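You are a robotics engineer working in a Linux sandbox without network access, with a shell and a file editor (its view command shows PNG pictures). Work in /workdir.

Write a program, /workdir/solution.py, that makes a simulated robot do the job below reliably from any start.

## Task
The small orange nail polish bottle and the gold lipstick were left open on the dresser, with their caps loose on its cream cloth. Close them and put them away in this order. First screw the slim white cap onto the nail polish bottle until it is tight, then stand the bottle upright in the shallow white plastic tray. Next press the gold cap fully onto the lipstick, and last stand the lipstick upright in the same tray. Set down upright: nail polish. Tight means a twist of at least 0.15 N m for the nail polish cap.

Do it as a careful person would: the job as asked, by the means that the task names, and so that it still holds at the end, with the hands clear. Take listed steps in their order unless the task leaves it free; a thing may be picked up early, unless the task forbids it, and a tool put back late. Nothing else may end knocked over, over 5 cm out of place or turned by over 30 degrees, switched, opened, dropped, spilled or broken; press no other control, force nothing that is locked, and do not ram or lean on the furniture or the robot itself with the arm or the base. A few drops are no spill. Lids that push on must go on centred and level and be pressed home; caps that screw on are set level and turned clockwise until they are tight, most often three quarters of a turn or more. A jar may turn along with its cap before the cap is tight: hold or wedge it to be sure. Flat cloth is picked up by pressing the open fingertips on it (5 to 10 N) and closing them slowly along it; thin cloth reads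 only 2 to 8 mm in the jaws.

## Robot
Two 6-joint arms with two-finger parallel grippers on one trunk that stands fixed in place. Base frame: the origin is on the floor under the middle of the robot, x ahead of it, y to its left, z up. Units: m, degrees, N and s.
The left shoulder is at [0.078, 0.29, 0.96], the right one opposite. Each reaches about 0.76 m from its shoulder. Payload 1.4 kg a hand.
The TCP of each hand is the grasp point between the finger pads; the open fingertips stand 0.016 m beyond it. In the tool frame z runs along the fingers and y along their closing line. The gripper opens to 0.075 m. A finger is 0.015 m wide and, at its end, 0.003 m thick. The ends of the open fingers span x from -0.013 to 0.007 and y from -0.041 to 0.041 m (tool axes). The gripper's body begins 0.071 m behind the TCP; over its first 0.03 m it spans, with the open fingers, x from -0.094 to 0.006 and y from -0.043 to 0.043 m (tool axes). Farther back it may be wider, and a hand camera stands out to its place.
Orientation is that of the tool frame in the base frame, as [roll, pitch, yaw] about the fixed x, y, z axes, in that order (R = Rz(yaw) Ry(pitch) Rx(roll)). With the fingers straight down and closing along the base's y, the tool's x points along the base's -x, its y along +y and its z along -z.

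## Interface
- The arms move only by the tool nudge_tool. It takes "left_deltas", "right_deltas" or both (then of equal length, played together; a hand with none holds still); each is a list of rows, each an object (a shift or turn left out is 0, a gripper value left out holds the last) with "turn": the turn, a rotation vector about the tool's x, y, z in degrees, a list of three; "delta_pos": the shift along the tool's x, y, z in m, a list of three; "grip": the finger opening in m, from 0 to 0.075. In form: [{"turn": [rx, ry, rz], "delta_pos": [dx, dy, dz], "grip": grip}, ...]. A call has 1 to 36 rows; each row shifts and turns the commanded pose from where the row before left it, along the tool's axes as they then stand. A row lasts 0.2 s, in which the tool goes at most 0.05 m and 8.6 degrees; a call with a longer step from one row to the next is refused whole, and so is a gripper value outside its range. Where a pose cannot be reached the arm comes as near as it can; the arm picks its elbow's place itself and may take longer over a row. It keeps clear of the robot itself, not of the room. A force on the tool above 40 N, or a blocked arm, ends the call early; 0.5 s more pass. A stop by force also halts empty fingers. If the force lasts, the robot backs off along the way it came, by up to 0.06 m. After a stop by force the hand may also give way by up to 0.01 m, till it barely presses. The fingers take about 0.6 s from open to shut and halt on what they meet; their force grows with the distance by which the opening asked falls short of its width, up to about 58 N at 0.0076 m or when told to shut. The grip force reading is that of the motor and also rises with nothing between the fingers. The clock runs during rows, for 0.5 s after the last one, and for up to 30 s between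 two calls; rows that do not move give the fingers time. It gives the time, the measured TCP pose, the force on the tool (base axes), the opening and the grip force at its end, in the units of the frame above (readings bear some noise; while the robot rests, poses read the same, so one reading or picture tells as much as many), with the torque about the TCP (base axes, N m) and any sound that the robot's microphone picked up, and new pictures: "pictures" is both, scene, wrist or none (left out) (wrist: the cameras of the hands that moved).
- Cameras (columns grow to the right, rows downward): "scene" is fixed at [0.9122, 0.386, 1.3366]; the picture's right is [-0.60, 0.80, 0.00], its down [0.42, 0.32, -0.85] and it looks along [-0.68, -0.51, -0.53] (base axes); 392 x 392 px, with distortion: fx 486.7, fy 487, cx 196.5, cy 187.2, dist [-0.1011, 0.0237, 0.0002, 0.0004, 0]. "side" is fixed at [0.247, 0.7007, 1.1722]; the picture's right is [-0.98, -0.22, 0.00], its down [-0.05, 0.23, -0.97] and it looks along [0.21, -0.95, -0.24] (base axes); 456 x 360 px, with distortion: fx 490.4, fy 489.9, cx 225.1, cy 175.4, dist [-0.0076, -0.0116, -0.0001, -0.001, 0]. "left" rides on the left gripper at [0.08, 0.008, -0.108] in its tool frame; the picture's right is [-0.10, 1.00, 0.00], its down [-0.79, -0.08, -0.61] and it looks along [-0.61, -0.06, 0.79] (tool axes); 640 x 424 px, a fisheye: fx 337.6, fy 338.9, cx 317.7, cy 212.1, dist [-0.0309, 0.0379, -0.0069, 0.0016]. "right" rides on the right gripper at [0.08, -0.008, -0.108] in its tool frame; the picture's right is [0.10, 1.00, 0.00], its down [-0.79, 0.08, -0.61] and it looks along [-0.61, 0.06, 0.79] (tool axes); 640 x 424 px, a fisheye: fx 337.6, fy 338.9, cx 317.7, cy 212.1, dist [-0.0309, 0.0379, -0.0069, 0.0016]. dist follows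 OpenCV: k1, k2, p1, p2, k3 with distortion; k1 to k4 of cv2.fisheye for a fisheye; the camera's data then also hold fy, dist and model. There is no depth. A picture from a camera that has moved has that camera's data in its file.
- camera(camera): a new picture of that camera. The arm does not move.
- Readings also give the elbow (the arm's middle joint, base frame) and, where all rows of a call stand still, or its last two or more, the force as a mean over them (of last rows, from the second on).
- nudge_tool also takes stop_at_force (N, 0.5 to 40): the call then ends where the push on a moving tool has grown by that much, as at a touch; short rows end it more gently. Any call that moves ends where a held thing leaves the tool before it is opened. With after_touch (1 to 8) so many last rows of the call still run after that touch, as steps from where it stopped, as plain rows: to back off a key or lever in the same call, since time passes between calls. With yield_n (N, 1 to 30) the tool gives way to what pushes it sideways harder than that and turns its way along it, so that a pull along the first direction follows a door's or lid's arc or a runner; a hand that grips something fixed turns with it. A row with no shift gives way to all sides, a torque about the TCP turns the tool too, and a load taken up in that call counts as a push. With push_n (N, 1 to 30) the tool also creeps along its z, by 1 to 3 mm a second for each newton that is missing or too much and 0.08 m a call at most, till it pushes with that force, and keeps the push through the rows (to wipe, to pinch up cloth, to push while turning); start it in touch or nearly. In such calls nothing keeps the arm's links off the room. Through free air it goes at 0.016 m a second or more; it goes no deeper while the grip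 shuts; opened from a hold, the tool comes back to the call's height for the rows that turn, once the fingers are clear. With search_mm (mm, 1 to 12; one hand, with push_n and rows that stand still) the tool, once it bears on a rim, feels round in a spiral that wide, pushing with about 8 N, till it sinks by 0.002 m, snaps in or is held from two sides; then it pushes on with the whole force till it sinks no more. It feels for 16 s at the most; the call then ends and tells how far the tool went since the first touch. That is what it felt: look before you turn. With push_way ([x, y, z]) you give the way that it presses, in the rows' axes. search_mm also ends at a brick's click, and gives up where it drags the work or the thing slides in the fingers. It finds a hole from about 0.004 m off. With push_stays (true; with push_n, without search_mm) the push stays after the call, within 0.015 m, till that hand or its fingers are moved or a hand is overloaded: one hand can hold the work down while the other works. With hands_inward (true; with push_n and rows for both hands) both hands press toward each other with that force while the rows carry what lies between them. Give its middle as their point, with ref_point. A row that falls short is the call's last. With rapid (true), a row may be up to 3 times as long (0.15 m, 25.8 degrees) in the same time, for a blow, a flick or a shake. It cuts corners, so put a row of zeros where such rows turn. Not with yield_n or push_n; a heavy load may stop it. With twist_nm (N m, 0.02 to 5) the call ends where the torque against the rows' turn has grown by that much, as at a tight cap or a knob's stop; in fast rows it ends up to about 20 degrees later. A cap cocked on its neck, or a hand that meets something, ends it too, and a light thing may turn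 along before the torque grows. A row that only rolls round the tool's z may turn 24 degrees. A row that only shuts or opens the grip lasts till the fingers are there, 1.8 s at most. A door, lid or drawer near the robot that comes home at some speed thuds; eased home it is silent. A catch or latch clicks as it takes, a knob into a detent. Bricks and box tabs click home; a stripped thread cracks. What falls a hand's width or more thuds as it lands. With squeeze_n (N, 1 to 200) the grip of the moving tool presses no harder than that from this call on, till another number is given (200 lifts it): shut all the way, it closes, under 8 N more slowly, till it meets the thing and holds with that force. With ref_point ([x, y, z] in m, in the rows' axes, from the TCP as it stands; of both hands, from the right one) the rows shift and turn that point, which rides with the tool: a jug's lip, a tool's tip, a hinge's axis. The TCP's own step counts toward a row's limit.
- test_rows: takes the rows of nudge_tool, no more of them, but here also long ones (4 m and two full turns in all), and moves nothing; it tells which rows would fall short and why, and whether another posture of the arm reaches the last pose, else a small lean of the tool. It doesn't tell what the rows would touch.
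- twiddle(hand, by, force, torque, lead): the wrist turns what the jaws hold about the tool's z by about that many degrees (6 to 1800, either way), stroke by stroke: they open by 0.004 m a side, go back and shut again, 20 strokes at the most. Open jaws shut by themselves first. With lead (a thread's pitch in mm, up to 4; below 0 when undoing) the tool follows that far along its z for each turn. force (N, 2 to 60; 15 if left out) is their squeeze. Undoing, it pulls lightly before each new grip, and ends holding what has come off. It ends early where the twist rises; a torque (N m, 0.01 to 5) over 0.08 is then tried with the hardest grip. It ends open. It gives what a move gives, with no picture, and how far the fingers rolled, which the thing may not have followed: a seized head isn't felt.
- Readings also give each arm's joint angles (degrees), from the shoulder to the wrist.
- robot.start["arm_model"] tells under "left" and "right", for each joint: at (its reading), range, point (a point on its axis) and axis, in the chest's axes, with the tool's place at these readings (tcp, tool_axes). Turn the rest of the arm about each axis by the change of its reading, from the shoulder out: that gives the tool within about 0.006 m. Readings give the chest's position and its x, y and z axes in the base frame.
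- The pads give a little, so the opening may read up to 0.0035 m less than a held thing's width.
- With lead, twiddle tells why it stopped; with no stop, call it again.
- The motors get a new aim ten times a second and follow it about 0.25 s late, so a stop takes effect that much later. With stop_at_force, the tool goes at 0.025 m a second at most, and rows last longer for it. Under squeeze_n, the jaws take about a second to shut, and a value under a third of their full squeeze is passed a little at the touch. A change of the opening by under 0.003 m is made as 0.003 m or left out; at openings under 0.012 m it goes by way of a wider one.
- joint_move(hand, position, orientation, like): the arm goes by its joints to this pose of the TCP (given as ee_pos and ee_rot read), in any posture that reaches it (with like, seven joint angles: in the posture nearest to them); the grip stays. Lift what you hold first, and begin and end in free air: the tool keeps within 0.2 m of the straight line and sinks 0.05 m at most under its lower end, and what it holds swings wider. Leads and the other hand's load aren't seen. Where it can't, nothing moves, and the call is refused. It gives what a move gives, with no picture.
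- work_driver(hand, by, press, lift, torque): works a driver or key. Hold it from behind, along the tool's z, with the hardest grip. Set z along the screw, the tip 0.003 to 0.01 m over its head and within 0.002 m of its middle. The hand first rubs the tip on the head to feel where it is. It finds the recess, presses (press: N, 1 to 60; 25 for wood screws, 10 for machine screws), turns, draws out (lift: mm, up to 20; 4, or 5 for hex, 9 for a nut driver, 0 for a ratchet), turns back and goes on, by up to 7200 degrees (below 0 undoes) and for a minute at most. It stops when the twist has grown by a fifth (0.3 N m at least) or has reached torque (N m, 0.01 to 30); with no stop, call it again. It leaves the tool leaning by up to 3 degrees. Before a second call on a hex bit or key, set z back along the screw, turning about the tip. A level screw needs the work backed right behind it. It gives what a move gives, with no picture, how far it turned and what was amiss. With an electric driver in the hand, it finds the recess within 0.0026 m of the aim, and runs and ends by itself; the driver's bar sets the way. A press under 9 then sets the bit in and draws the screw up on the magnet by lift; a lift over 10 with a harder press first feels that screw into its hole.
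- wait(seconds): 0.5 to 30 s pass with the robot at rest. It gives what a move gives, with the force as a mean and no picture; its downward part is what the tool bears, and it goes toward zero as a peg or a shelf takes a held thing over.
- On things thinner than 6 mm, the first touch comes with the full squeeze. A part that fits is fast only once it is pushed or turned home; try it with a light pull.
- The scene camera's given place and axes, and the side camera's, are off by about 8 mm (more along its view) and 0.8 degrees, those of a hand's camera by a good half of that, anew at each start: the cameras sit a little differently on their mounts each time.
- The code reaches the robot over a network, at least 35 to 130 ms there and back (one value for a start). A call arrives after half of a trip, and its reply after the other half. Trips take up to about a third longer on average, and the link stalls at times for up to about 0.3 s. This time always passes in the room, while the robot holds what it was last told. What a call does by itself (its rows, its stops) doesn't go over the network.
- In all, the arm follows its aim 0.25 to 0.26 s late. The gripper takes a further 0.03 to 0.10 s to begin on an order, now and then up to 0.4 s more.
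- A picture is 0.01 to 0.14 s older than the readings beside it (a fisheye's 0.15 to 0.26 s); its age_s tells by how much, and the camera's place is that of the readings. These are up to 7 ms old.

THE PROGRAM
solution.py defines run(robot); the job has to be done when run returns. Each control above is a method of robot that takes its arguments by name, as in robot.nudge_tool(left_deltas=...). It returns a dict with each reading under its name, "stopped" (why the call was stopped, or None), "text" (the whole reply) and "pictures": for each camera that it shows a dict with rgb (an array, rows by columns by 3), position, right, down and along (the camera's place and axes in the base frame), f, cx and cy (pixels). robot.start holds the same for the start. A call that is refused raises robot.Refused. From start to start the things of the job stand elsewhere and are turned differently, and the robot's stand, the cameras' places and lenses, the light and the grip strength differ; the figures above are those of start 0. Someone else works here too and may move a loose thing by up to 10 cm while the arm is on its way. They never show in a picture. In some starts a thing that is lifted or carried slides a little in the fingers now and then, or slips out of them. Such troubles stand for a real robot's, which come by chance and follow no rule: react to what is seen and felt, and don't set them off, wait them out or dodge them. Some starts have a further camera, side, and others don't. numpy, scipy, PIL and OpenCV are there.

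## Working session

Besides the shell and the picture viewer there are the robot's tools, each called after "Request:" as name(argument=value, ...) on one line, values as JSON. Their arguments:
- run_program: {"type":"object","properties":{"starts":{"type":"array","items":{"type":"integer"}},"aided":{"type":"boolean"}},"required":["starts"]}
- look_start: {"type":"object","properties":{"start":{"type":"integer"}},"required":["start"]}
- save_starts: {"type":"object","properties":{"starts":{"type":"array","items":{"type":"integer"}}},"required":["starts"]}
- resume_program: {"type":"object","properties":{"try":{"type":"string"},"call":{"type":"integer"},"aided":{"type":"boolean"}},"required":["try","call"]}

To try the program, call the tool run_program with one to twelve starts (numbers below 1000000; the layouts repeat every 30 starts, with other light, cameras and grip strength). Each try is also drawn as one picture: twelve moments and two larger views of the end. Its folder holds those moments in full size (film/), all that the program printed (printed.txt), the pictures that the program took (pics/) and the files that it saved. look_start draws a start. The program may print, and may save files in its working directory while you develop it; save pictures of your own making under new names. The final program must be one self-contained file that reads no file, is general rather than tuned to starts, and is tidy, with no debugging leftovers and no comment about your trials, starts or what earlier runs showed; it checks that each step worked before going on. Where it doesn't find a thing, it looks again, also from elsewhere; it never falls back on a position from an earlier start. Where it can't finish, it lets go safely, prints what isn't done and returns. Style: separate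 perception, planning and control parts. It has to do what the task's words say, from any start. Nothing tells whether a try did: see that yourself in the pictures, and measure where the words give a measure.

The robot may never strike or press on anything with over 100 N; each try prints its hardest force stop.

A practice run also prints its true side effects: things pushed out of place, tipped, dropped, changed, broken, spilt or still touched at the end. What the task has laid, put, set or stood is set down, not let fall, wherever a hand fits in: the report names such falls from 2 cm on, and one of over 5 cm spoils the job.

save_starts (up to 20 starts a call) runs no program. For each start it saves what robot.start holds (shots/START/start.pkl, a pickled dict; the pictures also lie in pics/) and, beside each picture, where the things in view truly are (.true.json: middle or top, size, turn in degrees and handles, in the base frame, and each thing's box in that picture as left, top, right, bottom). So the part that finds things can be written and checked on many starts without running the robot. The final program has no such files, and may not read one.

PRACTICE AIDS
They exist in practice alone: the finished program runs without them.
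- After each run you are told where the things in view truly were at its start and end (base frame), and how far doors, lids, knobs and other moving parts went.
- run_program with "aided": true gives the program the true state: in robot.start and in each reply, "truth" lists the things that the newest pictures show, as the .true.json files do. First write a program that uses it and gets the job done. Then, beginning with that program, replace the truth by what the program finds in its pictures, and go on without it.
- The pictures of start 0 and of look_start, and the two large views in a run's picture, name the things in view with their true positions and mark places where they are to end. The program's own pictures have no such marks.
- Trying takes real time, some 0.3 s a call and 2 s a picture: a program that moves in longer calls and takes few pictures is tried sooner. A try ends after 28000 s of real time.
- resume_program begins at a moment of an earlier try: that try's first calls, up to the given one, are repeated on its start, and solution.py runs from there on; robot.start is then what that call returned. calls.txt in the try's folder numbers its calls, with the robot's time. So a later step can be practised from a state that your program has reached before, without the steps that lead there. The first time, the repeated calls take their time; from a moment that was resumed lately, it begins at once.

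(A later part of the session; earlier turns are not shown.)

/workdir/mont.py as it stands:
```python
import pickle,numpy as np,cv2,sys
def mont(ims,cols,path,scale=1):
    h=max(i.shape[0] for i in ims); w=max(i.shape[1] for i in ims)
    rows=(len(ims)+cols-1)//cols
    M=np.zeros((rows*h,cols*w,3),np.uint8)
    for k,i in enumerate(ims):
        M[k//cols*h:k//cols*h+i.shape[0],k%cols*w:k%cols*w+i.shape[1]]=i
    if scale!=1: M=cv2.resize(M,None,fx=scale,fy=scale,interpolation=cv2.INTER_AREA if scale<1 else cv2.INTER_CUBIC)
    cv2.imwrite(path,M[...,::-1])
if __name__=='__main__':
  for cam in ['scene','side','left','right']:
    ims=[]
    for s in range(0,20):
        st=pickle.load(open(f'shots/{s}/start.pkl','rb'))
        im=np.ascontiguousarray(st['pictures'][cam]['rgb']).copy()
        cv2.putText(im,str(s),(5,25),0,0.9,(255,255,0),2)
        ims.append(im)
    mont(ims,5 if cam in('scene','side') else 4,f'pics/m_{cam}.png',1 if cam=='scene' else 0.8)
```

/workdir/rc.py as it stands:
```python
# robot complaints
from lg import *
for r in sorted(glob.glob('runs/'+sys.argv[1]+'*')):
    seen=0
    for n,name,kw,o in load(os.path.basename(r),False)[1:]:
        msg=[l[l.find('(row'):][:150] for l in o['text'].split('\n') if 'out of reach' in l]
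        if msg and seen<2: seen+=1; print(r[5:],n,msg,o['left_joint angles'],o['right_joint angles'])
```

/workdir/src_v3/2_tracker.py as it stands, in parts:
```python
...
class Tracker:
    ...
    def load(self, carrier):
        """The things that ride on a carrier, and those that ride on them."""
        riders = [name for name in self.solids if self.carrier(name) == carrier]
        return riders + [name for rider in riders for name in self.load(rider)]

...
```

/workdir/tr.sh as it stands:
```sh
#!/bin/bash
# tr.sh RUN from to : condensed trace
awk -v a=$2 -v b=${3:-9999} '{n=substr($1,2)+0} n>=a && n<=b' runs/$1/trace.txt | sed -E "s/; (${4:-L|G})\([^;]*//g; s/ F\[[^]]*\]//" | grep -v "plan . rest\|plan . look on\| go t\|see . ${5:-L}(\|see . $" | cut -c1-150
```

Request:
run_program(starts=[222,227,228,229,230,231,232,233], aided=true)

```text
start 222: the program ran to its end; ended at 987 s after 576 calls; force stops 0; side effects: none; picture: runs/035_start222/film.png
truly, at the start (base frame, m): nail polish middle [0.475, -0.058, 0.824], turned 153.0 degrees; pod tray top [0.384, -0.169, 0.806], turned 40.0 degrees; lipstick middle [0.571, -0.143, 0.835], turned -50.0 degrees; pod tray middle [0.384, -0.169, 0.819], turned 40.0 degrees; music box winding key middle [0.383, -0.272, 0.842], turned to -0.0 degrees (shut 0.0, open 360.0); music box swan middle [0.452, -0.311, 0.915], turned to 0.1 degrees (shut 0.0, open 360.0); music box middle [0.453, -0.313, 0.835], turned -120.0 degrees; silk flower basket middle [0.575, -0.329, 0.961], turned -50.0 degrees; nail polish cap middle [0.602, 0.039, 0.818], turned -50.0 degrees; lipstick cap middle [0.666, -0.038, 0.824], turned -50.0 degrees
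truly, at the end (base frame, m): nail polish middle [0.364, -0.205, 0.828], turned -132.0 degrees; pod tray top [0.4, -0.189, 0.806], turned 47.0 degrees; lipstick middle [0.572, -0.143, 0.835], turned -50.0 degrees; nail polish cap middle [0.364, -0.205, 0.859], turned 103.0 degrees; music box winding key middle [0.383, -0.272, 0.842], turned to 0.0 degrees (shut 0.0, open 360.0); pod tray middle [0.4, -0.189, 0.819], turned 47.0 degrees; music box swan middle [0.452, -0.311, 0.915], turned to 0.1 degrees (shut 0.0, open 360.0); music box middle [0.453, -0.313, 0.835], turned -120.0 degrees; silk flower basket middle [0.575, -0.329, 0.961], turned -50.0 degrees; dresser top right drawer middle [0.543, -0.125, 0.623], slid to 0.0 (shut 0.0, open 0.349); lipstick cap middle [0.666, -0.038, 0.824], turned -50.0 degrees; dresser lamp knob middle [0.707, -0.145, 0.82], turned to 0.0 degrees (shut 0.0, open 90.0); lace runner middle [0.734, -0.077, 0.801], turned -50.0 degrees; dresser lamp middle [0.75, -0.197, 1.031], turned -140.0 degrees
truly, parts that move: music box winding key turns from 0 (shut) to 360 (open) degrees: -0 at the start, -0 to -0 on the way, 0 at the end; music box swan turns from 0 (shut) to 360 (open) degrees: 0.1 at the start, 0.1 to 0.1 on the way, 0.1 at the end; dresser lamp knob turns from 0 (shut) to 90 (open) degrees: 0 at the start, 0 to 0 on the way, 0 at the end; dresser top right drawer slides from 0 (shut) to 349 (open) mm: 0 at the start, 0 to 0 on the way, 0 at the end; dresser top left drawer slides from 0 (shut) to 349 (open) mm: 0 at the start, 0 to 0 on the way, 0 at the end
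Trying to screw the white cap tight: injected drop
Trying to screw the white cap tight: stopped in row 6 (left hand): the held thing left the tool; the commanded pose is now the measured one
Trying to screw the white cap tight: stopped in row 6 (left hand): the held thing left the tool; the commanded pose is now the measured one
Trying to screw the white cap tight: the right hand cannot reach [0.52 0.   0.84]
Trying to stand the nail polish in the tray: stopped in row 8 (right hand): the held thing left the tool; the commanded pose is now the measured one
Trying to stand the nail polish in the tray: the left arm is held back
Trying to get clear: the right arm is held back
calls 576 cpu 157

start 227: the program ran to its end; ended at 382 s after 246 calls; force stops 0; side effects: none; picture: runs/035_start227/film.png
truly, at the start (base frame, m): nail polish middle [0.452, -0.013, 0.824], turned 83.0 degrees; pod tray top [0.365, -0.112, 0.806], turned 39.0 degrees; lipstick middle [0.553, -0.09, 0.835], turned -51.0 degrees; music box winding key middle [0.362, -0.216, 0.842], turned to -0.0 degrees (shut 0.0, open 360.0); pod tray middle [0.365, -0.112, 0.819], turned 39.0 degrees; music box swan middle [0.43, -0.256, 0.915], turned to 0.1 degrees (shut 0.0, open 360.0); music box middle [0.431, -0.258, 0.835], turned -121.0 degrees; nail polish cap middle [0.586, 0.091, 0.818], turned -51.0 degrees; silk flower basket middle [0.553, -0.276, 0.961], turned -51.0 degrees
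truly, at the end (base frame, m): nail polish middle [0.339, -0.134, 0.828], turned 48.0 degrees; pod tray top [0.367, -0.111, 0.806], turned 38.0 degrees; lipstick middle [0.553, -0.09, 0.835], turned -51.0 degrees; nail polish cap middle [0.339, -0.134, 0.859], turned -11.0 degrees; pod tray middle [0.367, -0.111, 0.819], turned 38.0 degrees; music box winding key middle [0.362, -0.216, 0.842], turned to 0.0 degrees (shut 0.0, open 360.0); music box swan middle [0.43, -0.256, 0.915], turned to 0.1 degrees (shut 0.0, open 360.0); music box middle [0.431, -0.258, 0.835], turned -121.0 degrees; silk flower basket middle [0.553, -0.276, 0.961], turned -51.0 degrees; dresser top right drawer middle [0.525, -0.071, 0.623], slid to 0.0 (shut 0.0, open 0.349); lipstick cap middle [0.649, 0.014, 0.824], turned -51.0 degrees; dresser lamp knob middle [0.688, -0.094, 0.82], turned to 0.0 degrees (shut 0.0, open 90.0); lace runner middle [0.716, -0.026, 0.801], turned -51.0 degrees; dresser lamp middle [0.73, -0.146, 1.031], turned -141.0 degrees
truly, parts that move: music box winding key turns from 0 (shut) to 360 (open) degrees: -0 at the start, -0 to -0 on the way, 0 at the end; music box swan turns from 0 (shut) to 360 (open) degrees: 0.1 at the start, 0.1 to 0.1 on the way, 0.1 at the end; dresser lamp knob turns from 0 (shut) to 90 (open) degrees: 0 at the start, 0 to 0 on the way, 0 at the end; dresser top right drawer slides from 0 (shut) to 349 (open) mm: 0 at the start, 0 to 0 on the way, 0 at the end
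Trying to stand the nail polish in the tray: injected drop
calls 246 cpu 38

start 228: the program ran to its end; ended at 389 s after 267 calls; force stops 0; side effects: none; picture: runs/035_start228/film.png
truly, at the start (base frame, m): nail polish middle [0.521, 0.032, 0.824], turned 122.0 degrees; pod tray top [0.406, -0.097, 0.806], turned 44.0 degrees; lipstick middle [0.551, -0.058, 0.835], turned -14.0 degrees; pod tray middle [0.406, -0.097, 0.819], turned 44.0 degrees; music box winding key middle [0.412, -0.201, 0.842], turned to -0.0 degrees (shut 0.0, open 360.0); music box swan middle [0.484, -0.235, 0.915], turned to 0.1 degrees (shut 0.0, open 360.0); music box middle [0.485, -0.236, 0.835], turned -116.0 degrees; nail polish cap middle [0.609, 0.125, 0.818], turned -46.0 degrees; silk flower basket middle [0.608, -0.244, 0.961], turned -46.0 degrees
truly, at the end (base frame, m): nail polish middle [0.383, -0.122, 0.828], turned 146.0 degrees; pod tray top [0.406, -0.098, 0.806], turned 44.0 degrees; lipstick middle [0.551, -0.058, 0.835], turned -14.0 degrees; nail polish cap middle [0.383, -0.122, 0.859], turned 60.0 degrees; pod tray middle [0.406, -0.098, 0.819], turned 44.0 degrees; music box winding key middle [0.412, -0.201, 0.842], turned to -0.0 degrees (shut 0.0, open 360.0); music box swan middle [0.484, -0.235, 0.915], turned to 0.1 degrees (shut 0.0, open 360.0); music box middle [0.485, -0.236, 0.835], turned -116.0 degrees; silk flower basket middle [0.608, -0.244, 0.961], turned -46.0 degrees; dresser top right drawer middle [0.561, -0.042, 0.623], slid to 0.0 (shut 0.0, open 0.349); lipstick cap middle [0.678, 0.053, 0.824], turned -46.0 degrees; dresser lamp knob middle [0.726, -0.05, 0.82], turned to 0.0 degrees (shut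 0.0, open 90.0); lace runner middle [0.748, 0.02, 0.801], turned -46.0 degrees
truly, parts that move: music box winding key turns from 0 (shut) to 360 (open) degrees: -0 at the start, -0 to -0 on the way, -0 at the end; music box swan turns from 0 (shut) to 360 (open) degrees: 0.1 at the start, 0.1 to 0.1 on the way, 0.1 at the end; dresser lamp knob turns from 0 (shut) to 90 (open) degrees: 0 at the start, 0 to 0 on the way, 0 at the end; dresser top right drawer slides from 0 (shut) to 349 (open) mm: 0 at the start, 0 to 0 on the way, 0 at the end; dresser top left drawer slides from 0 (shut) to 349 (open) mm: 0 at the start, 0 to 0 on the way, 0 at the end
Trying to stand the nail polish in the tray: injected drop
calls 267 cpu 40

start 229: the program ran to its end; ended at 383 s after 245 calls; force stops 0; side effects: none; picture: runs/035_start229/film.png
truly, at the start (base frame, m): nail polish middle [0.472, 0.039, 0.824], turned -82.0 degrees; pod tray top [0.403, -0.075, 0.806], turned 43.0 degrees; lipstick middle [0.583, -0.015, 0.835], turned -55.0 degrees; music box winding key middle [0.408, -0.179, 0.842], turned to -0.0 degrees (shut 0.0, open 360.0); music box swan middle [0.479, -0.213, 0.915], turned to 0.1 degrees (shut 0.0, open 360.0); pod tray middle [0.403, -0.075, 0.819], turned 43.0 degrees; music box middle [0.48, -0.215, 0.835], turned -117.0 degrees; silk flower basket middle [0.603, -0.224, 0.961], turned -47.0 degrees; nail polish cap middle [0.609, 0.145, 0.818], turned -47.0 degrees; lipstick cap middle [0.677, 0.071, 0.824], turned -47.0 degrees
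truly, at the end (base frame, m): nail polish middle [0.377, -0.09, 0.828], turned -146.0 degrees; pod tray top [0.402, -0.067, 0.806], turned 43.0 degrees; lipstick middle [0.583, -0.015, 0.835], turned -55.0 degrees; nail polish cap middle [0.377, -0.09, 0.859], turned -33.0 degrees; pod tray middle [0.402, -0.067, 0.819], turned 43.0 degrees; music box winding key middle [0.408, -0.178, 0.842], turned to 0.0 degrees (shut 0.0, open 360.0); music box swan middle [0.479, -0.213, 0.915], turned to 0.1 degrees (shut 0.0, open 360.0); music box middle [0.48, -0.215, 0.835], turned -117.0 degrees; silk flower basket middle [0.603, -0.224, 0.961], turned -47.0 degrees; dresser top right drawer middle [0.559, -0.022, 0.623], slid to 0.0 (shut 0.0, open 0.349); lipstick cap middle [0.677, 0.072, 0.824], turned -47.0 degrees; dresser lamp knob middle [0.724, -0.032, 0.82], turned to 0.0 degrees (shut 0.0, open 90.0); lace runner middle [0.747, 0.037, 0.801], turned -47.0 degrees
truly, parts that move: music box winding key turns from 0 (shut) to 360 (open) degrees: -0 at the start, -0 to -0 on the way, 0 at the end; music box swan turns from 0 (shut) to 360 (open) degrees: 0.1 at the start, 0.1 to 0.1 on the way, 0.1 at the end; dresser lamp knob turns from 0 (shut) to 90 (open) degrees: 0 at the start, 0 to 0 on the way, 0 at the end; dresser top right drawer slides from 0 (shut) to 349 (open) mm: 0 at the start, 0 to 0 on the way, 0 at the end; dresser top left drawer slides from 0 (shut) to 349 (open) mm: 0 at the start, 0 to 0 on the way, 0 at the end
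Trying to stand the nail polish in the tray: injected drop
calls 245 cpu 41

start 230: the program ran to its end; ended at 400 s after 267 calls; force stops 0; side effects: none; picture: runs/035_start230/film.png
truly, at the start (base frame, m): nail polish middle [0.465, 0.028, 0.824], turned 36.0 degrees; pod tray top [0.372, -0.116, 0.806], turned 44.0 degrees; lipstick middle [0.541, -0.058, 0.835], turned -77.0 degrees; pod tray middle [0.372, -0.116, 0.819], turned 44.0 degrees; music box winding key middle [0.379, -0.22, 0.842], turned to -0.0 degrees (shut 0.0, open 360.0); music box swan middle [0.451, -0.253, 0.915], turned to 0.1 degrees (shut 0.0, open 360.0); music box middle [0.453, -0.255, 0.835], turned -116.0 degrees; nail polish cap middle [0.572, 0.108, 0.818], turned -46.0 degrees; silk flower basket middle [0.576, -0.26, 0.961], turned -46.0 degrees; lipstick cap middle [0.642, 0.037, 0.824], turned -46.0 degrees
truly, at the end (base frame, m): nail polish middle [0.359, -0.144, 0.828], turned -13.0 degrees; pod tray top [0.377, -0.118, 0.806], turned 44.0 degrees; lipstick middle [0.541, -0.058, 0.835], turned -77.0 degrees; nail polish cap middle [0.359, -0.144, 0.859], turned -19.0 degrees; pod tray middle [0.377, -0.118, 0.819], turned 44.0 degrees; music box winding key middle [0.379, -0.22, 0.842], turned to 0.0 degrees (shut 0.0, open 360.0); music box swan middle [0.452, -0.253, 0.915], turned to 0.1 degrees (shut 0.0, open 360.0); music box middle [0.453, -0.255, 0.835], turned -116.0 degrees; silk flower basket middle [0.576, -0.261, 0.961], turned -46.0 degrees; dresser top right drawer middle [0.527, -0.059, 0.623], slid to 0.0 (shut 0.0, open 0.349); lipstick cap middle [0.643, 0.037, 0.824], turned -46.0 degrees; dresser lamp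 knob middle [0.692, -0.066, 0.82], turned to 0.0 degrees (shut 0.0, open 90.0); lace runner middle [0.713, 0.004, 0.801], turned -46.0 degrees; dresser lamp middle [0.739, -0.114, 1.031], turned -136.0 degrees
truly, parts that move: music box winding key turns from 0 (shut) to 360 (open) degrees: -0 at the start, -0 to -0 on the way, 0 at the end; music box swan turns from 0 (shut) to 360 (open) degrees: 0.1 at the start, 0.1 to 0.1 on the way, 0.1 at the end; dresser lamp knob turns from 0 (shut) to 90 (open) degrees: 0 at the start, 0 to 0 on the way, 0 at the end; dresser top right drawer slides from 0 (shut) to 349 (open) mm: 0 at the start, 0 to 0 on the way, 0 at the end; dresser top left drawer slides from 0 (shut) to 349 (open) mm: 0 at the start, 0 to 0 on the way, 0 at the end
Trying to stand the nail polish in the tray: injected drop
calls 267 cpu 40

start 231: the program ran to its end; ended at 246 s after 129 calls; force stops 0; side effects: nail polish tipped; nail polish is still touched; picture: runs/035_start231/film.png
truly, at the start (base frame, m): nail polish middle [0.579, 0.066, 0.824], turned 121.0 degrees; pod tray top [0.459, -0.06, 0.806], turned 48.0 degrees; lipstick middle [0.64, -0.007, 0.835], turned -42.0 degrees; music box winding key middle [0.473, -0.163, 0.842], turned to -0.0 degrees (shut 0.0, open 360.0); pod tray middle [0.459, -0.06, 0.819], turned 48.0 degrees; music box swan middle [0.547, -0.191, 0.915], turned to 0.1 degrees (shut 0.0, open 360.0); music box middle [0.549, -0.193, 0.835], turned -112.0 degrees; nail polish cap middle [0.644, 0.177, 0.818], turned -42.0 degrees
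truly, at the end (base frame, m): nail polish middle [0.235, -0.199, 1.0], turned 123.0 degrees; pod tray top [0.46, -0.059, 0.806], turned 48.0 degrees; lipstick middle [0.64, -0.007, 0.835], turned -42.0 degrees; nail polish cap middle [0.263, -0.18, 0.996], turned -57.0 degrees; music box winding key middle [0.473, -0.163, 0.842], turned to 0.0 degrees (shut 0.0, open 360.0); music box swan middle [0.547, -0.191, 0.915], turned to 0.1 degrees (shut 0.0, open 360.0); pod tray middle [0.46, -0.059, 0.819], turned 48.0 degrees; music box middle [0.549, -0.193, 0.835], turned -112.0 degrees
truly, parts that move: music box winding key turns from 0 (shut) to 360 (open) degrees: -0 at the start, -0 to -0 on the way, 0 at the end; music box swan turns from 0 (shut) to 360 (open) degrees: 0.1 at the start, 0.1 to 0.1 on the way, 0.1 at the end; dresser lamp knob turns from 0 (shut) to 90 (open) degrees: 0 at the start, 0 to 0 on the way, 0 at the end; dresser top right drawer slides from 0 (shut) to 349 (open) mm: 0 at the start, 0 to 0 on the way, 0 at the end
Trying to screw the white cap tight: injected drop
Trying to screw the white cap tight: the right hand finds no way to lay the nail polish bottle down
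Trying to let go: the right hand finds no way to lay the nail polish bottle down
Trying to screw the white cap tight: the right hand finds no way to lay the nail polish bottle down
Trying to let go: the right hand finds no way to lay the nail polish bottle down
Trying to screw the white cap tight: the right hand finds no way to lay the nail polish bottle down
Trying to let go: the right hand finds no way to lay the nail polish bottle down
Trying to screw the white cap tight: the right hand finds no way to lay the nail polish bottle down
Trying to let go: the right hand finds no way to lay the nail polish bottle down
Trying to screw the white cap tight: the right hand finds no way to lay the nail polish bottle down
Trying to let go: the right hand finds no way to lay the nail polish bottle down
Trying to screw the white cap tight: the right hand finds no way to lay the nail polish bottle down
Trying to let go: the right hand finds no way to lay the nail polish bottle down
Trying to screw the white cap tight: the right hand finds no way to lay the nail polish bottle down
Trying to let go: the right hand finds no way to lay the nail polish bottle down
Trying to let go: the right hand finds no way to lay the nail polish bottle down
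Not done: screw the white cap tight; stand the nail polish in the tray; set the gold cap on the lipstick; press the gold cap home; stand the lipstick in the tray.
calls 129 cpu 50

start 232: the program ran to its end; ended at 437 s after 284 calls; force stops 0; side effects: none; picture: runs/035_start232/film.png
truly, at the start (base frame, m): nail polish middle [0.488, 0.12, 0.824], turned -47.0 degrees; pod tray top [0.39, -0.028, 0.806], turned 49.0 degrees; lipstick middle [0.537, 0.031, 0.835], turned 101.0 degrees; music box winding key middle [0.406, -0.131, 0.842], turned to -0.0 degrees (shut 0.0, open 360.0); pod tray middle [0.39, -0.028, 0.819], turned 49.0 degrees; music box swan middle [0.48, -0.158, 0.915], turned to 0.1 degrees (shut 0.0, open 360.0); music box middle [0.482, -0.159, 0.835], turned -111.0 degrees; nail polish cap middle [0.57, 0.213, 0.818], turned -41.0 degrees; lipstick cap middle [0.646, 0.147, 0.824], turned -41.0 degrees; silk flower basket middle [0.605, -0.155, 0.961], turned -41.0 degrees
truly, at the end (base frame, m): nail polish middle [0.368, -0.056, 0.828], turned -29.0 degrees; pod tray top [0.39, -0.028, 0.806], turned 49.0 degrees; lipstick middle [0.411, -0.002, 0.839], turned 108.0 degrees; nail polish cap middle [0.368, -0.056, 0.859], turned 60.0 degrees; music box winding key middle [0.406, -0.131, 0.842], turned to 0.0 degrees (shut 0.0, open 360.0); music box swan middle [0.48, -0.158, 0.915], turned to 0.1 degrees (shut 0.0, open 360.0); lipstick cap middle [0.411, -0.002, 0.855], turned -48.0 degrees; music box middle [0.482, -0.159, 0.835], turned -111.0 degrees; pod tray middle [0.39, -0.028, 0.819], turned 49.0 degrees; silk flower basket middle [0.605, -0.155, 0.961], turned -41.0 degrees
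truly, parts that move: music box winding key turns from 0 (shut) to 360 (open) degrees: -0 at the start, -0 to -0 on the way, 0 at the end; music box swan turns from 0 (shut) to 360 (open) degrees: 0.1 at the start, 0.1 to 0.1 on the way, 0.1 at the end; dresser lamp knob turns from 0 (shut) to 90 (open) degrees: 0 at the start, 0 to 0 on the way, 0 at the end; dresser top right drawer slides from 0 (shut) to 349 (open) mm: 0 at the start, 0 to 0 on the way, 0 at the end
Trying to stand the lipstick in the tray: injected drop
Trying to stand the lipstick in the tray: the right hand finds no way to bring the lipstick to its place
Trying to let go: the right hand finds no way to bring the lipstick to its place
Done.
calls 284 cpu 52

start 233: the program ran to its end; ended at 783 s after 519 calls; force stops 0; side effects: pod tray tipped; nail polish tipped; pod tray on the floor; nail polish on the floor; nail polish/cap on the floor; pod tray was pushed out of place; picture: runs/035_start233/film.png
truly, at the start (base frame, m): nail polish middle [0.566, 0.075, 0.824], turned -108.0 degrees; pod tray top [0.403, -0.089, 0.806], turned 41.0 degrees; lipstick middle [0.555, -0.012, 0.835], turned -34.0 degrees; pod tray middle [0.403, -0.089, 0.819], turned 41.0 degrees; music box winding key middle [0.452, -0.163, 0.842], turned to -0.0 degrees (shut 0.0, open 360.0); music box swan middle [0.525, -0.194, 0.915], turned to 0.1 degrees (shut 0.0, open 360.0); music box middle [0.526, -0.196, 0.835], turned -114.0 degrees; nail polish cap middle [0.636, 0.17, 0.818], turned -44.0 degrees
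truly, at the end (base frame, m): nail polish middle [0.289, 0.051, 0.014], turned -123.0 degrees; pod tray top [0.315, 0.237, 0.031], turned 68.0 degrees; lipstick middle [0.499, 0.031, 0.835], turned -172.0 degrees; music box winding key middle [0.452, -0.163, 0.842], turned to 0.0 degrees (shut 0.0, open 360.0); music box swan middle [0.525, -0.194, 0.915], turned to 0.1 degrees (shut 0.0, open 360.0); music box middle [0.526, -0.196, 0.835], turned -114.0 degrees; lipstick cap middle [0.499, 0.031, 0.851], turned 163.0 degrees
truly, parts that move: music box winding key turns from 0 (shut) to 360 (open) degrees: -0 at the start, -0 to -0 on the way, 0 at the end; music box swan turns from 0 (shut) to 360 (open) degrees: 0.1 at the start, 0.1 to 0.1 on the way, 0.1 at the end; dresser lamp knob turns from 0 (shut) to 90 (open) degrees: 0 at the start, 0 to 0 on the way, 0 at the end; dresser top right drawer slides from 0 (shut) to 349 (open) mm: 0 at the start, 0 to 0 on the way, -0 at the end
Trying to stand the lipstick in the tray: injected drop
Trying to stand the lipstick in the tray: cannot find the tray
Trying to stand the lipstick in the tray: cannot find the tray
Trying to stand the lipstick in the tray: cannot find the tray
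Trying to stand the lipstick in the tray: cannot find the tray
Trying to stand the lipstick in the tray: cannot find the tray
Trying to stand the lipstick in the tray: cannot find the tray
Trying to stand the lipstick in the tray: cannot find the tray
Not done: stand the lipstick in the tray.
calls 519 cpu 108
```

```bash
cd /workdir && n=$(grep INJECTED runs/035_start233/trace.txt | head -1 | sed -E 's/\[([0-9]+).*/\1/'); echo $n; ./tr.sh 035_start233 $n $((n+75)) 'B|W' X
```

```text
230
[230] INJECTED DROP ('lipstick', 'left', 0, 0.5, 10, 0)
[230] == get_clear cpu 30
[231] == get_clear cpu 30
[232] l grip t340.8 (487 -5 960 az-43 p53)  w0.0
[233] l grip t341.8 (487 -5 960 az-43 p53)  w0.012
[235] l grip t348.0 (225 204 1004 az-30 p16)  w0.0745
[235] == stow_lipstick cpu 31
[238]    see r B(-)
[240]    see r B(-)
[242]    see r B(-)
[242]    tray 1 0.54 [395. -94. 798.] ([0.403, -0.089, 0.819], 242)
[242]    search L 3 0.88 [469.  16. 808.] az170 tilt90 true [[0.476, 0.019, 0.811], 90, 242]
[242]    see r L(1.05) 466 13 812/88 d-10,-6,1/90; G(0.64) 450 14 812/88 d-10,-7,1/90
[244]    see r B(-); L(1.06) 466 14 811/88 d-10,-5,0/90; G(0.76) 450 15 812/88 d-10,-6,1/90
[246]    see r B(0.86) 368 -118 825/0 d-10,-4,-3/0; L(1.08) 465 16 810/89 d-11,-3,-1/90; G(0.87) 450 17 810/89 d-10,-4,-1/90
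[248]    see r B(-); L(1.08) 465 16 810/89 d-11,-3,-1/90; G(0.76) 450 17 810/89 d-10,-4,-1/90
[248]    tray 1 0.53 [394. -92. 798.] ([0.403, -0.089, 0.819], 248)
[248] == stand_up cpu 36
[250]    plan r take the fallen gold cap (455 20 822 az150 p0) crowd 0.31 [6.3 6.3 0.4 1.1 1.  9.7 5.4]
[250]    plan l take the fallen gold cap (454 18 822 az-5 p12) crowd 0.40 [ 6.7  7.   0.5  0.7  1.2 10.3  8.7]
[251] r grip t384.9 (224 -206 1003 az30 p16)  w0.0316
[253]    see r B(0.67) 369 -117 825/0 d-9,-3,-3/0; L(0.94) 466 17 810/89 d-10,-2,-1/90; G(0.96) 450 19 810/89 d-10,-2,-1/90
[255] r settle t394.9 (456 22 846 az151 p0) err [ 0.1  0.3 -1.4] w0.0316
[256]    see r B(0.69) 369 -117 825/0 d-9,-3,-3/0; L(0.96) 466 17 810/90 d-10,-2,-1/90; G(0.79) 450 19 810/89 d-10,-2,-1/90
[258] r settle t398.5 (457 19 818 az150 p0) err [ 1.1 -2.2  0. ] w0.0316
[259]    see r B(0.70) 369 -117 826/0 d-9,-3,-2/0; L(0.90) 466 17 810/90 d-10,-3,-1/90; G(0.63) 450 19 810/90 d-10,-4,-1/90
[262] r settle t402.3 (455 23 819 az150 p0) err [-0.3  1.6  0.6] w0.0316
[263] r grip t403.5 (457 24 819 az150 p1)  w0.0188
[264]    see r B(0.70) 369 -117 826/0 d-9,-3,-2/0; L(0.99) 465 18 810/89 d-11,-2,-2/90; G(0.56) 452 26 810/89 d-10,-2,-2/90
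[265]    plan r bring the lipstick to its place (506 61 851 az-12 p89) crowd 0.00 [8.  8.4 1.  1.3 4.2 4.3 4.2]
[265]    route 3 [ 1.8  1.7 -0.4  0.7  0.6  4.8  3.3] ['B', 'W', 'tray', 'dres']
[268]    see r B(-); L(0.06) 509 63 853/1 d-11,-5,1/1; G(0.58) 510 63 868/1 d-10,-5,0/1
[269]    see l B(-); L(-); G(-)
[269]    route 2 [16.1 16.2  6.6 12.4  6.4  8.   0.5] ['B', 'W', 'tray', 'dres']
[271]    see l B(-); L(1.07) 510 65 851/2 d-10,-3,-1/1; G(0.49) 510 65 867/2 d-10,-3,-1/1
[273] r settle t427.1 (501 67 853 az-10 p90) err [-4.6  6.5  0.1] w0.0185
[274] r sink t431.1 (502 68 844 az-10 p90) err [0.8 0.9 5.5] w0.0185
[275] r grip t432.1 (502 69 842 az-10 p90)  w0.0406
[276] !! thud None
[277]    see r B(-); L(0.05) 510 70 833/0 d-13,-0,-2/0; G(0.72) 509 70 849/0 d-14,-0,-2/0
[278]    see l B(-); L(1.06) 512 69 834/0 d-11,-1,-1/0; G(0.74) 512 69 850/0 d-11,-1,-1/0
[280] r grip t440.5 (230 -204 1005 az30 p17)  w0.0745
[280]    plan l take the lipstick (512 69 859 az-12 p25) crowd 0.00 [ 9.9  9.9  3.5  5.4  2.2 10.9  8.6]
[281] l grip t441.5 (507 179 900 az-86 p45)  w0.0395
[283]    see l B(-); L(1.08) 512 69 834/0 d-11,-1,-1/0; G(0.90) 512 69 849/0 d-11,-1,-2/0
[285] l settle t449.9 (499 72 885 az-12 p25) err [-0.8  0.1 -1. ] w0.0395
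[286]    see l B(-); L(1.08) 512 69 834/0 d-11,-1,-1/0; G(0.90) 512 69 849/0 d-11,-1,-2/0
[288] l settle t453.5 (512 69 859 az-12 p25) err [-0.1 -0.5  0. ] w0.0395
[289]    see l B(-); L(1.07) 512 70 834/0 d-11,-0,-1/0; G(0.91) 512 70 850/0 d-11,-0,-1/0
[292] l settle t457.3 (512 70 858 az-12 p25) err [ 0.4  0.1 -1.1] w0.0395
[293] l grip t458.9 (512 70 859 az-12 p25)  w0.0185
[294]    see l B(-); L(1.09) 512 70 835/1 d-11,-0,-0/1; G(0.77) 511 70 850/1 d-12,-0,-1/1
[295]    plan l bring the lipstick to its place (422 -67 869 az-45 p24) crowd 0.00 [2.5 2.5 1.6 1.7 1.4 8.6]
[297]    see r B(-0.05) 369 -116 826/0 d80,-167,812/93; L(1.04) 507 72 855/1 d-11,-1,-0/1; G(0.42) 507 72 871/1 d-11,-1,-0/1
[297]    tray 1 0.23 [ 391. -100.  798.] ([0.403, 0.073, 0.661], 275)
[297]    plan l bring the lipstick to its place (422 -66 869 az-45 p24) crowd 0.00 [2.5 2.5 1.6 1.7 1.5 8.5]
[299]    see r B(0.03) 369 -116 826/0 d80,-167,812/93; L(1.04) 508 71 855/0 d-10,-2,0/1; G(0.46) 507 71 871/0 d-11,-2,-0/1
[299]    plan l bring the lipstick to its place (421 -66 869 az-45 p24) crowd 0.00 [2.5 2.5 1.6 1.7 1.5 8.5]
[301]    see r B(0.03) 369 -116 826/0 d80,-167,812/93; L(-); G(-)
[301]    tray 3 0.21 [ 387. -106.  799.] ([0.403, 0.073, 0.661], 275)
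[301] == get_clear cpu 50
[302] == get_clear cpu 51
[303] l grip t473.8 (507 72 879 az-12 p25)  w0.0185
[304]    plan l bring the lipstick to its place (488 32 866 az-32 p24) crowd 0.00 [ 8.6  8.2  2.3  1.4  2.1 10.6  7.7]
```

```bash
cd /workdir && grep -n "!!\|== \|search\|route\|plan . take\|plan . lay\|plan . bring\|plan . hold\|plan . offer" runs/035_start222/trace.txt | grep -v get_clear | sed -E 's/^[0-9]+://; s/nail polish //; s/; the commanded.*//' | awk '{n=substr($1,2)+0} n>=58' | cut -c1-140
```

```text
[60]    plan l offer the cap (345 -137 874 az-74 p86) crowd 0.00 [10.3 15.6  1.2  5.2  4.4  5.8]
[72] == screw cpu 15
[79]    search B 3 0.97 [ 393. -160.  814.] az-90 tilt90 true [[0.401, -0.162, 0.819], 93, 79]
[85] == stand_up cpu 23
[87]    plan r take the fallen bottle (389 -158 824 az95 p20) crowd 0.43 [ 6.7 12.1  0.3  1.1  1.2  8.7  6.7]
[87]    plan l take the fallen bottle (389 -157 825 az-85 p30) crowd 0.01 [ 6.9 12.9  0.9  1.1  1.   9.   4. ]
[102] !! None stopped in row 6 (left hand): the held thing left the tool
[108] == screw cpu 26
[115]    search B 3 0.94 [ 388. -158.  814.] az-80 tilt90 true [[0.396, -0.16, 0.819], 93, 115]
[121] == stand_up cpu 34
[123]    plan r take the fallen bottle (381 -157 830 az-84 p24) crowd 0.39 [ 8.1 14.6  0.8  1.1  0.4  7.5  9. ]
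[123]    plan l take the fallen bottle (384 -156 825 az-84 p30) crowd 0.10 [ 7.3 13.2  0.7  1.1  1.2  8.7  3.8]
[138] !! None stopped in row 6 (left hand): the held thing left the tool
[144] == screw cpu 38
[151]    search B 3 0.97 [ 385. -152.  814.] az-80 tilt90 true [[0.392, -0.154, 0.819], 93, 151]
[157] == stand_up cpu 45
[159]    plan r take the fallen bottle (377 -152 830 az-56 p24) crowd 0.06 [ 8.4 14.8  0.8  1.1  0.8  6.   9.1]
[159]    plan l take the fallen bottle (380 -151 825 az-83 p20) crowd 0.34 [ 7.5 13.5  0.4  1.1  0.9  8.6  2.9]
[175]    plan r bring the bottle to its place (520 2 831 az-18 p94) crowd 0.00 [6.5 5.8 1.9 1.3 5.8 4.4 6.1]
[185]    plan r lay the bottle down (501 -49 834 az56 p32) crowd 0.00 [ 4.1  6.1  2.3  1.3  4.3 11.   5.5]
[191] == screw cpu 53
[199]    search B 3 0.91 [505. -53. 814.] az60 tilt90 true [[0.515, -0.058, 0.815], 93, 199]
[205] == stand_up cpu 61
[207]    plan r take the fallen bottle (502 -53 826 az55 p24) crowd 0.19 [ 3.8  6.4  2.5  0.6  4.8 11.9  6.3]
[207]    plan l take the fallen bottle (504 -54 826 az55 p12) crowd 0.00 [ 3.6  5.5  2.6  0.9  4.1 13.   6.9]
[221]    plan l bring the bottle to its place (534 6 827 az-82 p93) crowd 0.00 [ 6.6  5.7  5.   1.2  5.6 15.2 12.3]
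[233]    plan l hold the bottle (531 5 813 az-64 p85) crowd 0.08 [ 6.7  5.4  4.4  0.7  5.5 11.6]
[235]    route 1 [ 1.4  9.2  6.7  2.1  5.   0.4  6.8 11.1  5.5] ['B', 'L', 'G', 'W', 'tray', 'dres']
[246]    plan l offer the cap (357 -132 875 az-73 p85) crowd 0.00 [10.1 15.4  1.1  5.2  4.4  6.2]
[346] == stow_bottle cpu 76
[347]    plan r take the white cap (357 -138 915 az11 p0) crowd 0.00 [ 8.9 14.4  2.8 12.8  2.2  9.6]
[348]    route 2 [10.7 15.8  4.6 18.3  2.2 10.5  0.1] ['L', 'G', 'tray', 'dres']
[363]    plan r bring the bottle to its place (360 -191 870 az32 p1) crowd 0.00 [ 7.3 14.3  1.3  1.9  1.2  8.4]
[365]    plan r bring the bottle to its place (363 -192 870 az32 p1) crowd 0.00 [ 7.2 14.2  1.3  1.9  1.1  8.4  2.8]
[365]    route 2 [ 9.1 14.6  0.6  6.   1.1  9.   1. ] ['L', 'G', 'tray', 'dres']
[366] !! None stopped in row 8 (right hand): the held thing left the tool
[368]    route 3 [ 4.9 10.4 16.4  3.4  4.3 16.5  1.1  7.2  0.6] ['B', 'L', 'G', 'W', 'tray', 'dres']
[371] == stow_bottle cpu 80
[378]    search B 3 0.67 [ 371. -233.  823.] az-144 tilt45 true [[0.366, -0.246, 0.831], 46, 378]
[384] == stand_up cpu 88
[386]    plan r take the fallen bottle (362 -240 829 az44 p41) crowd 1.82 [11.2 18.8 -0.2  1.5  0.5  3.3 12.6]
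[386]    plan l take the fallen bottle (366 -238 836 az-136 p38) crowd 1.42 [ 5.1 11.6 -0.2  1.9  0.9  6.7  1.6]
[386]    plan r take the fallen white cap (345 -259 864 az44 p12) crowd 0.29 [ 9.3 16.7  0.5  6.2  0.7  7.4 10.4]
[386]    plan l take the fallen white cap (346 -261 856 az-136 p54) crowd 0.43 [ 4.9 12.   0.3  5.   0.9  7.9  1.4]
[396]    plan r lay the bottle down (498 -82 827 az41 p47) crowd 0.01 [3.6 5.6 0.9 1.2 2.2 9.7 9.4]
[396]    route 3 [3.6 5.1 0.1 3.4 0.7 8.7 8.3] ['L', 'G', 'tray', 'dres']
[410]    search B 3 1.11 [532. -57. 812.] az-140 tilt90 true [[0.537, -0.063, 0.815], 93, 410]
[416] == stand_up cpu 110
[418]    plan r take the fallen bottle (531 -57 824 az44 p20) crowd 0.00 [ 1.8  5.1  2.3  1.2  2.3 13.  10. ]
[418]    plan l take the fallen bottle (530 -54 824 az-136 p26) crowd 0.25 [ 3.3  5.7  1.   0.5  3.7 11.9  5.3]
[433]    plan r lay the bottle down (505 -59 829 az56 p18) crowd 0.00 [ 2.9  6.1  1.2  1.3  1.5 12.8  9.6]
[448]    search B 3 1.01 [506. -61. 812.] az-120 tilt90 true [[0.51, -0.065, 0.815], 93, 448]
[454] == stand_up cpu 126
[456]    plan r take the fallen bottle (506 -59 824 az55 p10) crowd 0.00 [ 2.6  5.2  2.5  1.3  2.2 13.3  9.4]
[456]    plan l take the fallen bottle (503 -57 824 az-125 p26) crowd 0.24 [ 3.9  7.   1.   0.5  2.9 10.9  4.2]
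[470]    plan r lay the bottle down (490 -72 830 az71 p7) crowd 0.25 [ 3.   6.6  0.5  1.3  1.1 14.   9.2]
[470]    route 1 [ 3.5  7.   0.5  2.1  1.2 14.   8.9] ['L', 'G', 'tray', 'dres']
[478]    route 1 [ 1.6  2.6  7.5  1.6  1.3  6.6  0.6 12.9  8.8] ['B', 'L', 'G', 'W', 'tray', 'dres']
[484]    search B 3 1.12 [491. -75. 812.] az-110 tilt90 true [[0.495, -0.08, 0.815], 93, 484]
[490] == stand_up cpu 140
[492]    plan r take the fallen bottle (491 -72 817 az-86 p0) crowd 0.24 [ 1.7  6.9  1.   0.5  1.7 14.2  9.5]
[492]    plan l take the fallen bottle (491 -72 825 az-111 p24) crowd 0.24 [ 3.7  7.8  0.7  0.7  2.3 11.3  4.1]
[507]    plan r bring the bottle to its place (516 -11 829 az-18 p93) crowd 0.00 [5.9 6.6 1.7 0.9 6.1 4.3 6.2]
[521]    plan r take the bottle (519 -14 856 az17 p25) crowd 0.00 [ 4.9  6.2  3.2  5.2  3.6 11.2  7.6]
[536]    plan r bring the bottle to its place (362 -197 866 az31 p25) crowd 0.00 [ 9.9 17.   1.3  1.9  1.   5.3]
[541]    plan r bring the bottle to its place (474 -52 862 az31 p25) crowd 0.00 [5.7 9.1 1.8 1.3 4.4 9.7 7.9]
[541]    route 2 [ 5.7  7.   2.   0.4  3.8 10.2  7.2] ['L', 'G', 'tray', 'dres']
[552] == stow_bottle cpu 153
[553]    plan r take the bottle (475 -51 856 az31 p25) crowd 0.00 [4.8 8.6 2.2 5.2 4.4 9.7 7.9]
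[564]    plan r bring the bottle to its place (364 -197 870 az31 p26) crowd 0.00 [10.  17.   1.4  1.9  1.   5.5]
[566]    plan r bring the bottle to its place (360 -201 870 az30 p25) crowd 0.00 [10.3 17.3  0.9  1.9  1.   5.4  3.6]
```

```bash
cd /workdir && ./tr.sh 035_start222 94 107; ./tr.sh 035_start222 133 140;  ./tr.sh 035_start222 170 190; cat runs/035_start222/calls.txt | sed -n '101,104p' | cut -c1-200
```

```text
[95] l settle t164.6 (390 -158 823 az-85 p30) err [ 0.5 -1.1  2.7] w0.0409
[96]    see l B(0.72) 390 -161 818/92 d-11,1,-1/93; W(-)
[99] l settle t168.3 (388 -158 822 az-85 p30) err [-0.9 -1.3  2.2] w0.0409
[100] l grip t169.4 (387 -159 823 az-85 p30)  w0.0284
[101]    see l B(0.63) 388 -162 818/93 d-11,1,-1/93; W(0.60) 392 -196 816/93 d-11,1,-2/93
[102] !! None stopped in row 6 (left hand): the held thing left the tool; the commanded pose is now the measured one
[102] == get_clear cpu 26
[103] == get_clear cpu 26
[104] l grip t174.1 (387 -157 861 az-85 p29)  w0.0
[105] l grip t174.9 (386 -157 861 az-85 p29)  w0.0119
[135] l settle t237.2 (385 -156 824 az-83 p29) err [ 0.6 -0.3  3.2] w0.0406
[136] l grip t238.4 (384 -157 824 az-83 p29)  w0.0287
[137]    see l B(0.43) 385 -160 819/93 d-11,2,-0/93; W(0.31) 389 -195 817/93 d-12,1,-1/93
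[138] !! None stopped in row 6 (left hand): the held thing left the tool; the commanded pose is now the measured one
[138] == get_clear cpu 37
[139] == get_clear cpu 37
[140] l grip t243.2 (384 -155 862 az-83 p29)  w0.0
[172] r settle t307.6 (380 -150 830 az-56 p24) err [1.1 0.5 3.9] w0.0409
[173] r grip t309.1 (382 -149 829 az-56 p25)  w0.0274
[174]    see r B(0.45) 387 -148 818/85 d-9,0,-2/92; W(0.69) 404 -178 820/85 d-10,-1,1/92
[175]    plan r bring the nail polish bottle to its place (520 2 831 az-18 p94) crowd 0.00 [6.5 5.8 1.9 1.3 5.8 4.4 6.1]
[177]    see r B(0.06) 534 -2 846/1 d-9,5,6/7; W(-0.10) 535 -2 881/0 d-12,6,7/7
[178]    see l B(-); W(-)
[179]    see r B(0.16) 534 -3 846/1 d-9,4,6/7; W(0.12) 535 -3 880/1 d-12,5,6/7
[180]    see l B(-); W(-)
[182]    see l B(0.87) 535 -1 838/6 d-8,6,-2/7; W(0.67) 539 -0 873/6 d-8,8,-1/7
[182] == get_clear cpu 52
[183] r grip t326.4 (524 5 842 az-18 p93)  w0.0274
[184] == get_clear cpu 52
[185]    plan r lay the nail polish bottle down (501 -49 834 az56 p32) crowd 0.00 [ 4.1  6.1  2.3  1.3  4.3 11.   5.5]
[188] r settle t342.8 (500 -50 832 az56 p32) err [-0.8 -0.2 -3.4] w0.0271
[189] r sink t346.8 (500 -49 827 az56 p32) err [0.2 0.3 9.9] w0.0271
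[190] r grip t347.8 (506 -53 833 az56 p35)  w0.0488
101 169.5 s camera
102 171.7 s nudge_tool
103 173.3 s nudge_tool
104 174.1 s nudge_tool
```

```bash
cd /workdir && cat sh.py; python3 rc.py 035_start222; ./tr.sh 035_start222 534 552
```

```text
# usage: sh.py run cols scale crop calls...
from lg import *
from mont import mont
L=load(sys.argv[1]); cols=int(sys.argv[2]); sc=float(sys.argv[3]); crop=sys.argv[4]; ims=[]
by={l[0]:l for l in L}
for n in sys.argv[5:]:
    for c,p in by[int(n)][3]['pictures'].items():
        im=p['rgb']
        if c in('left','right'):
            im=im[::-1,::-1]
            if crop!='-': x0,y0,x1,y1=map(int,crop.split(',')); im=im[y0:y1,x0:x1]
        im=cv2.resize(np.ascontiguousarray(im),None,fx=sc,fy=sc,interpolation=cv2.INTER_CUBIC if sc>=1 else cv2.INTER_AREA)
        cv2.putText(im,f'{n} {c}',(3,14),0,0.5,(255,255,0),1); ims.append(im)
mont(ims,cols,'pics/a.png')
035_start222 537 ['(row 11: the arm would meet the other arm; short by 0.005 m and 0.0 degrees)'] [58.4, 7.0, 0.0, 100.6, 41.7, 98.1, 16.6] [31.8, 50.8, 0.0, 56.2, 48.7, 96.5, 18.3]
035_start222 539 ['(row 1: the arm would meet the other arm; short by 0.013 m and 2.0 degrees)'] [58.4, 7.0, 0.0, 100.6, 41.7, 98.1, 16.6] [31.8, 50.8, 0.0, 56.3, 48.8, 96.4, 18.2]
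[534] r grip t925.3 (519 -15 852 az17 p25)  w0.0145
[535]    see r B(1.00) 519 -15 819/0 d-7,6,-5/0; W(0.76) 519 -15 851/0 d-7,6,-4/0
[536]    plan r bring the nail polish bottle to its place (362 -197 866 az31 p25) crowd 0.00 [ 9.9 17.   1.3  1.9  1.   5.3]
[537] == get_clear cpu 149
[538] r grip t931.5 (513 -19 870 az16 p24)  w0.0145
[539] == get_clear cpu 150
[541]    plan r bring the nail polish bottle to its place (474 -52 862 az31 p25) crowd 0.00 [5.7 9.1 1.8 1.3 4.4 9.7 7.9]
[541]    route 2 [ 5.7  7.   2.   0.4  3.8 10.2  7.2] ['L', 'G', 'tray', 'dres']
[544]    see r B(1.03) 475 -50 849/1 d-6,5,-4/1; W(1.13) 474 -51 880/0 d-6,4,-4/1
[545]    see l B(1.02) 475 -51 849/1 d-6,4,-4/1; W(-)
[547] r settle t945.2 (474 -52 864 az31 p25) err [-0.2 -0.2 -0. ] w0.0145
[548] r sink t949.2 (475 -52 852 az31 p25) err [0.9 0.3 3.5] w0.0145
[549] r grip t950.2 (474 -52 849 az31 p25)  w0.0366
[551]    see r B(0.90) 474 -52 819/0 d-7,4,-5/0; W(1.28) 474 -52 851/0 d-7,4,-4/0
[552]    see l B(0.99) 475 -51 819/0 d-6,5,-5/0; W(0.71) 475 -52 851/0 d-6,4,-4/0
[552] == stow_bottle cpu 153
```

```bash
cd /workdir && sed -n 20,178p src/0_geometry.py; grep -n "SOLIDS = " -A8 src/1_images.py; python3 - <<'EOF'
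import pickle
s=pickle.load(open('/workdir/shots/0/start.pkl','rb'))
m=s['arm_model']['left']
print([ (j['range']) for j in m['joints']])
EOF
```

```text
BOTTLE, WHITE_CAP = "nail polish bottle", "white cap"
LIPSTICK, GOLD_CAP = "lipstick", "gold cap"
BASES = {WHITE_CAP: BOTTLE, GOLD_CAP: LIPSTICK}
TABLE, FRONT, TRAY = "dresser top", "dresser's front edge", "tray"


class Trouble(Exception):
    """A step did not work out; the message says what."""


# =============================================================================
# Geometry
# =============================================================================

def unit(v):
    return v / (np.linalg.norm(v, axis=-1, keepdims=True) + 1e-12)


def rotation(vector):
    angle = np.sqrt(np.dot(vector, vector)) + 1e-15
    x, y, z = np.asarray(vector) / angle
    k = np.array([[0, -z, y], [z, 0, -x], [-y, x, 0]])
    return np.eye(3) + np.sin(angle) * k + (1 - np.cos(angle)) * k @ k


def rotation_vector(matrix):
    return Rotation.from_matrix(matrix).as_rotvec()


def exact_axes(x, y, z):
    """The rotation matrix nearest to three rounded axes."""
    return Rotation.from_matrix(np.array([x, y, z]).T).as_matrix()


def pose(position=(0, 0, 0), axes=None):
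    out = np.eye(4)
    out[:3, 3] = position
    if axes is not None:
        out[:3, :3] = axes
    return out


def offset(six):
    """The pose of a shift and a rotation vector."""
    return pose(six[:3], rotation(six[3:]))


def inverse(p):
    return pose(-p[:3, :3].T @ p[:3, 3], p[:3, :3].T)


def place(p, points):
    return np.asarray(points) @ p[:3, :3].T + p[:3, 3]


def shifted(p, shift):
    return pose(p[:3, 3] + shift, p[:3, :3])


def turned(p, vector, pivot):
    """The pose after a turn by a rotation vector about a point."""
    turn = rotation(vector)
    return pose(pivot + turn @ (p[:3, 3] - pivot), turn @ p[:3, :3])


def turn_between(a, b):
    """The rotation vector that takes direction a to direction b."""
    normal = np.cross(a, b)
    return unit(normal) * np.arctan2(np.linalg.norm(normal), np.dot(a, b))


def difference(a, b):
    """Shift and rotation vector (base axes) that take pose a to pose b."""
    return np.r_[b[:3, 3] - a[:3, 3], rotation_vector(b[:3, :3] @ a[:3, :3].T)]


def between(a, b, share):
    gap = difference(a, b) * share
    return pose(a[:3, 3] + gap[:3], rotation(gap[3:]) @ a[:3, :3])


def line(a, b, step, angle_step):
    """Poses on the straight way from a (left out) to b."""
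    gap = difference(a, b)
    count = int(max(np.linalg.norm(gap[:3]) / step, np.linalg.norm(gap[3:]) / angle_step)) + 1
    return [between(a, b, (k + 1) / count) for k in range(count)]


def heading(azimuth):
    return np.array([np.cos(azimuth), np.sin(azimuth), 0.0])


def azimuth_of(v):
    return np.arctan2(v[1], v[0])


def hand_axes(azimuth, pitch):
    """Tool axes with the fingers raised from straight down by pitch, toward azimuth."""
    return rotation(UP * azimuth) @ rotation([0, -pitch, 0]) @ np.diag([-1.0, 1.0, -1.0])


def is_upright(thing):
    return thing[2, 2] > np.cos(15 * DEG)


def axes_along(direction):
    """Axes whose z is the given direction."""
    return rotation(turn_between(UP, unit(direction)))


class Arm:
    """Kinematics of one arm, from the model that the robot reports."""

    JOINTS = [0, 1, 3, 4, 5, 6]

    def __init__(self, start, side):
        model = start["arm_model"][side]
        chest = pose(start["chest position"], exact_axes(*start["chest axes"]))
        self.home = np.array(model["at"])[self.JOINTS] * DEG
        self.limits = np.array(model["range"])[self.JOINTS] * DEG
        self.points = place(chest, np.array(model["point"])[self.JOINTS])
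        self.axes = unit(np.array(model["axis"])[self.JOINTS] @ chest[:3, :3].T)
        self.tool = chest @ pose(model["tcp"], exact_axes(*model["tool_axes"]))
        self.base = self.points[0]

    def chain(self, q):
        """The tool's pose, and each joint's point and axis."""
        turn, shift, points, axes = np.eye(3), np.zeros(3), [], []
        for point, axis, angle in zip(self.points, self.axes, q - self.home):
            points.append(turn @ point + shift)
            axes.append(turn @ axis)
            step = rotation(axes[-1] * angle)
            turn, shift = step @ turn, step @ (shift - points[-1]) + points[-1]
        return pose(shift, turn) @ self.tool, np.array(points), np.array(axes)

    def forward(self, q):
        return self.chain(q)[0]

    def jacobian(self, q):
        tool, points, axes = self.chain(q)
        return np.r_[np.cross(axes, tool[:3, 3] - points).T, axes.T]

    def within_limits(self, q, margin):
        return np.clip(q, self.limits[:, 0] + margin, self.limits[:, 1] - margin)

    def solve(self, goal, q, margin=0.0, offsets=0.0):
        """Joint readings for a tool pose, and by how much they miss it; the joints are off their readings by offsets."""
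        weight = np.array([1, 1, 1, 0.2, 0.2, 0.2])
        for _ in range(40):
            error = difference(self.forward(q + offsets), goal) * weight
            if np.linalg.norm(error) < 0.01 * MM:
                break
            jac = self.jacobian(q + offsets) * weight[:, None]
            step = jac.T @ np.linalg.solve(jac @ jac.T + 3e-5 * np.eye(6), error)
            step *= min(1, 20 * DEG / np.abs(step).max())
            q = self.within_limits(q + step, margin)
        return q, np.linalg.norm(error)


74:SOLIDS = {
75-    BOTTLE: Solid("orange", [(13.3, 0), (14.7, 2.7), (13.6, 29.9), (5.7, 36.3), (5.7, 43.5)]),
76-    LIPSTICK: Solid("gold", [(8.2, 0), (8.9, 0.8), (8.9, 24.8), (7.4, 25.8), (7.4, 48.6), (5.9, 49.4),
77-                             (5.9, 57.7), (2.2, 65.8)]),
78-    GOLD_CAP: Solid("gold", [(9.6, 0), (9.6, 44.8), (8.9, 45.5)]),
79-    WHITE_CAP: Solid("white", [(8.1, 0), (6.0, 32.6), (5.3, 33.3)]),
80-}
81-CAPPED_LIPSTICK = Solid("gold", [(8.9, 0), (8.9, 25.8), (9.6, 26.3), (9.6, 71.8)])
82-Traceback (most recent call last):
  File "<stdin>", line 4, in <module>
KeyError: 'joints'
```

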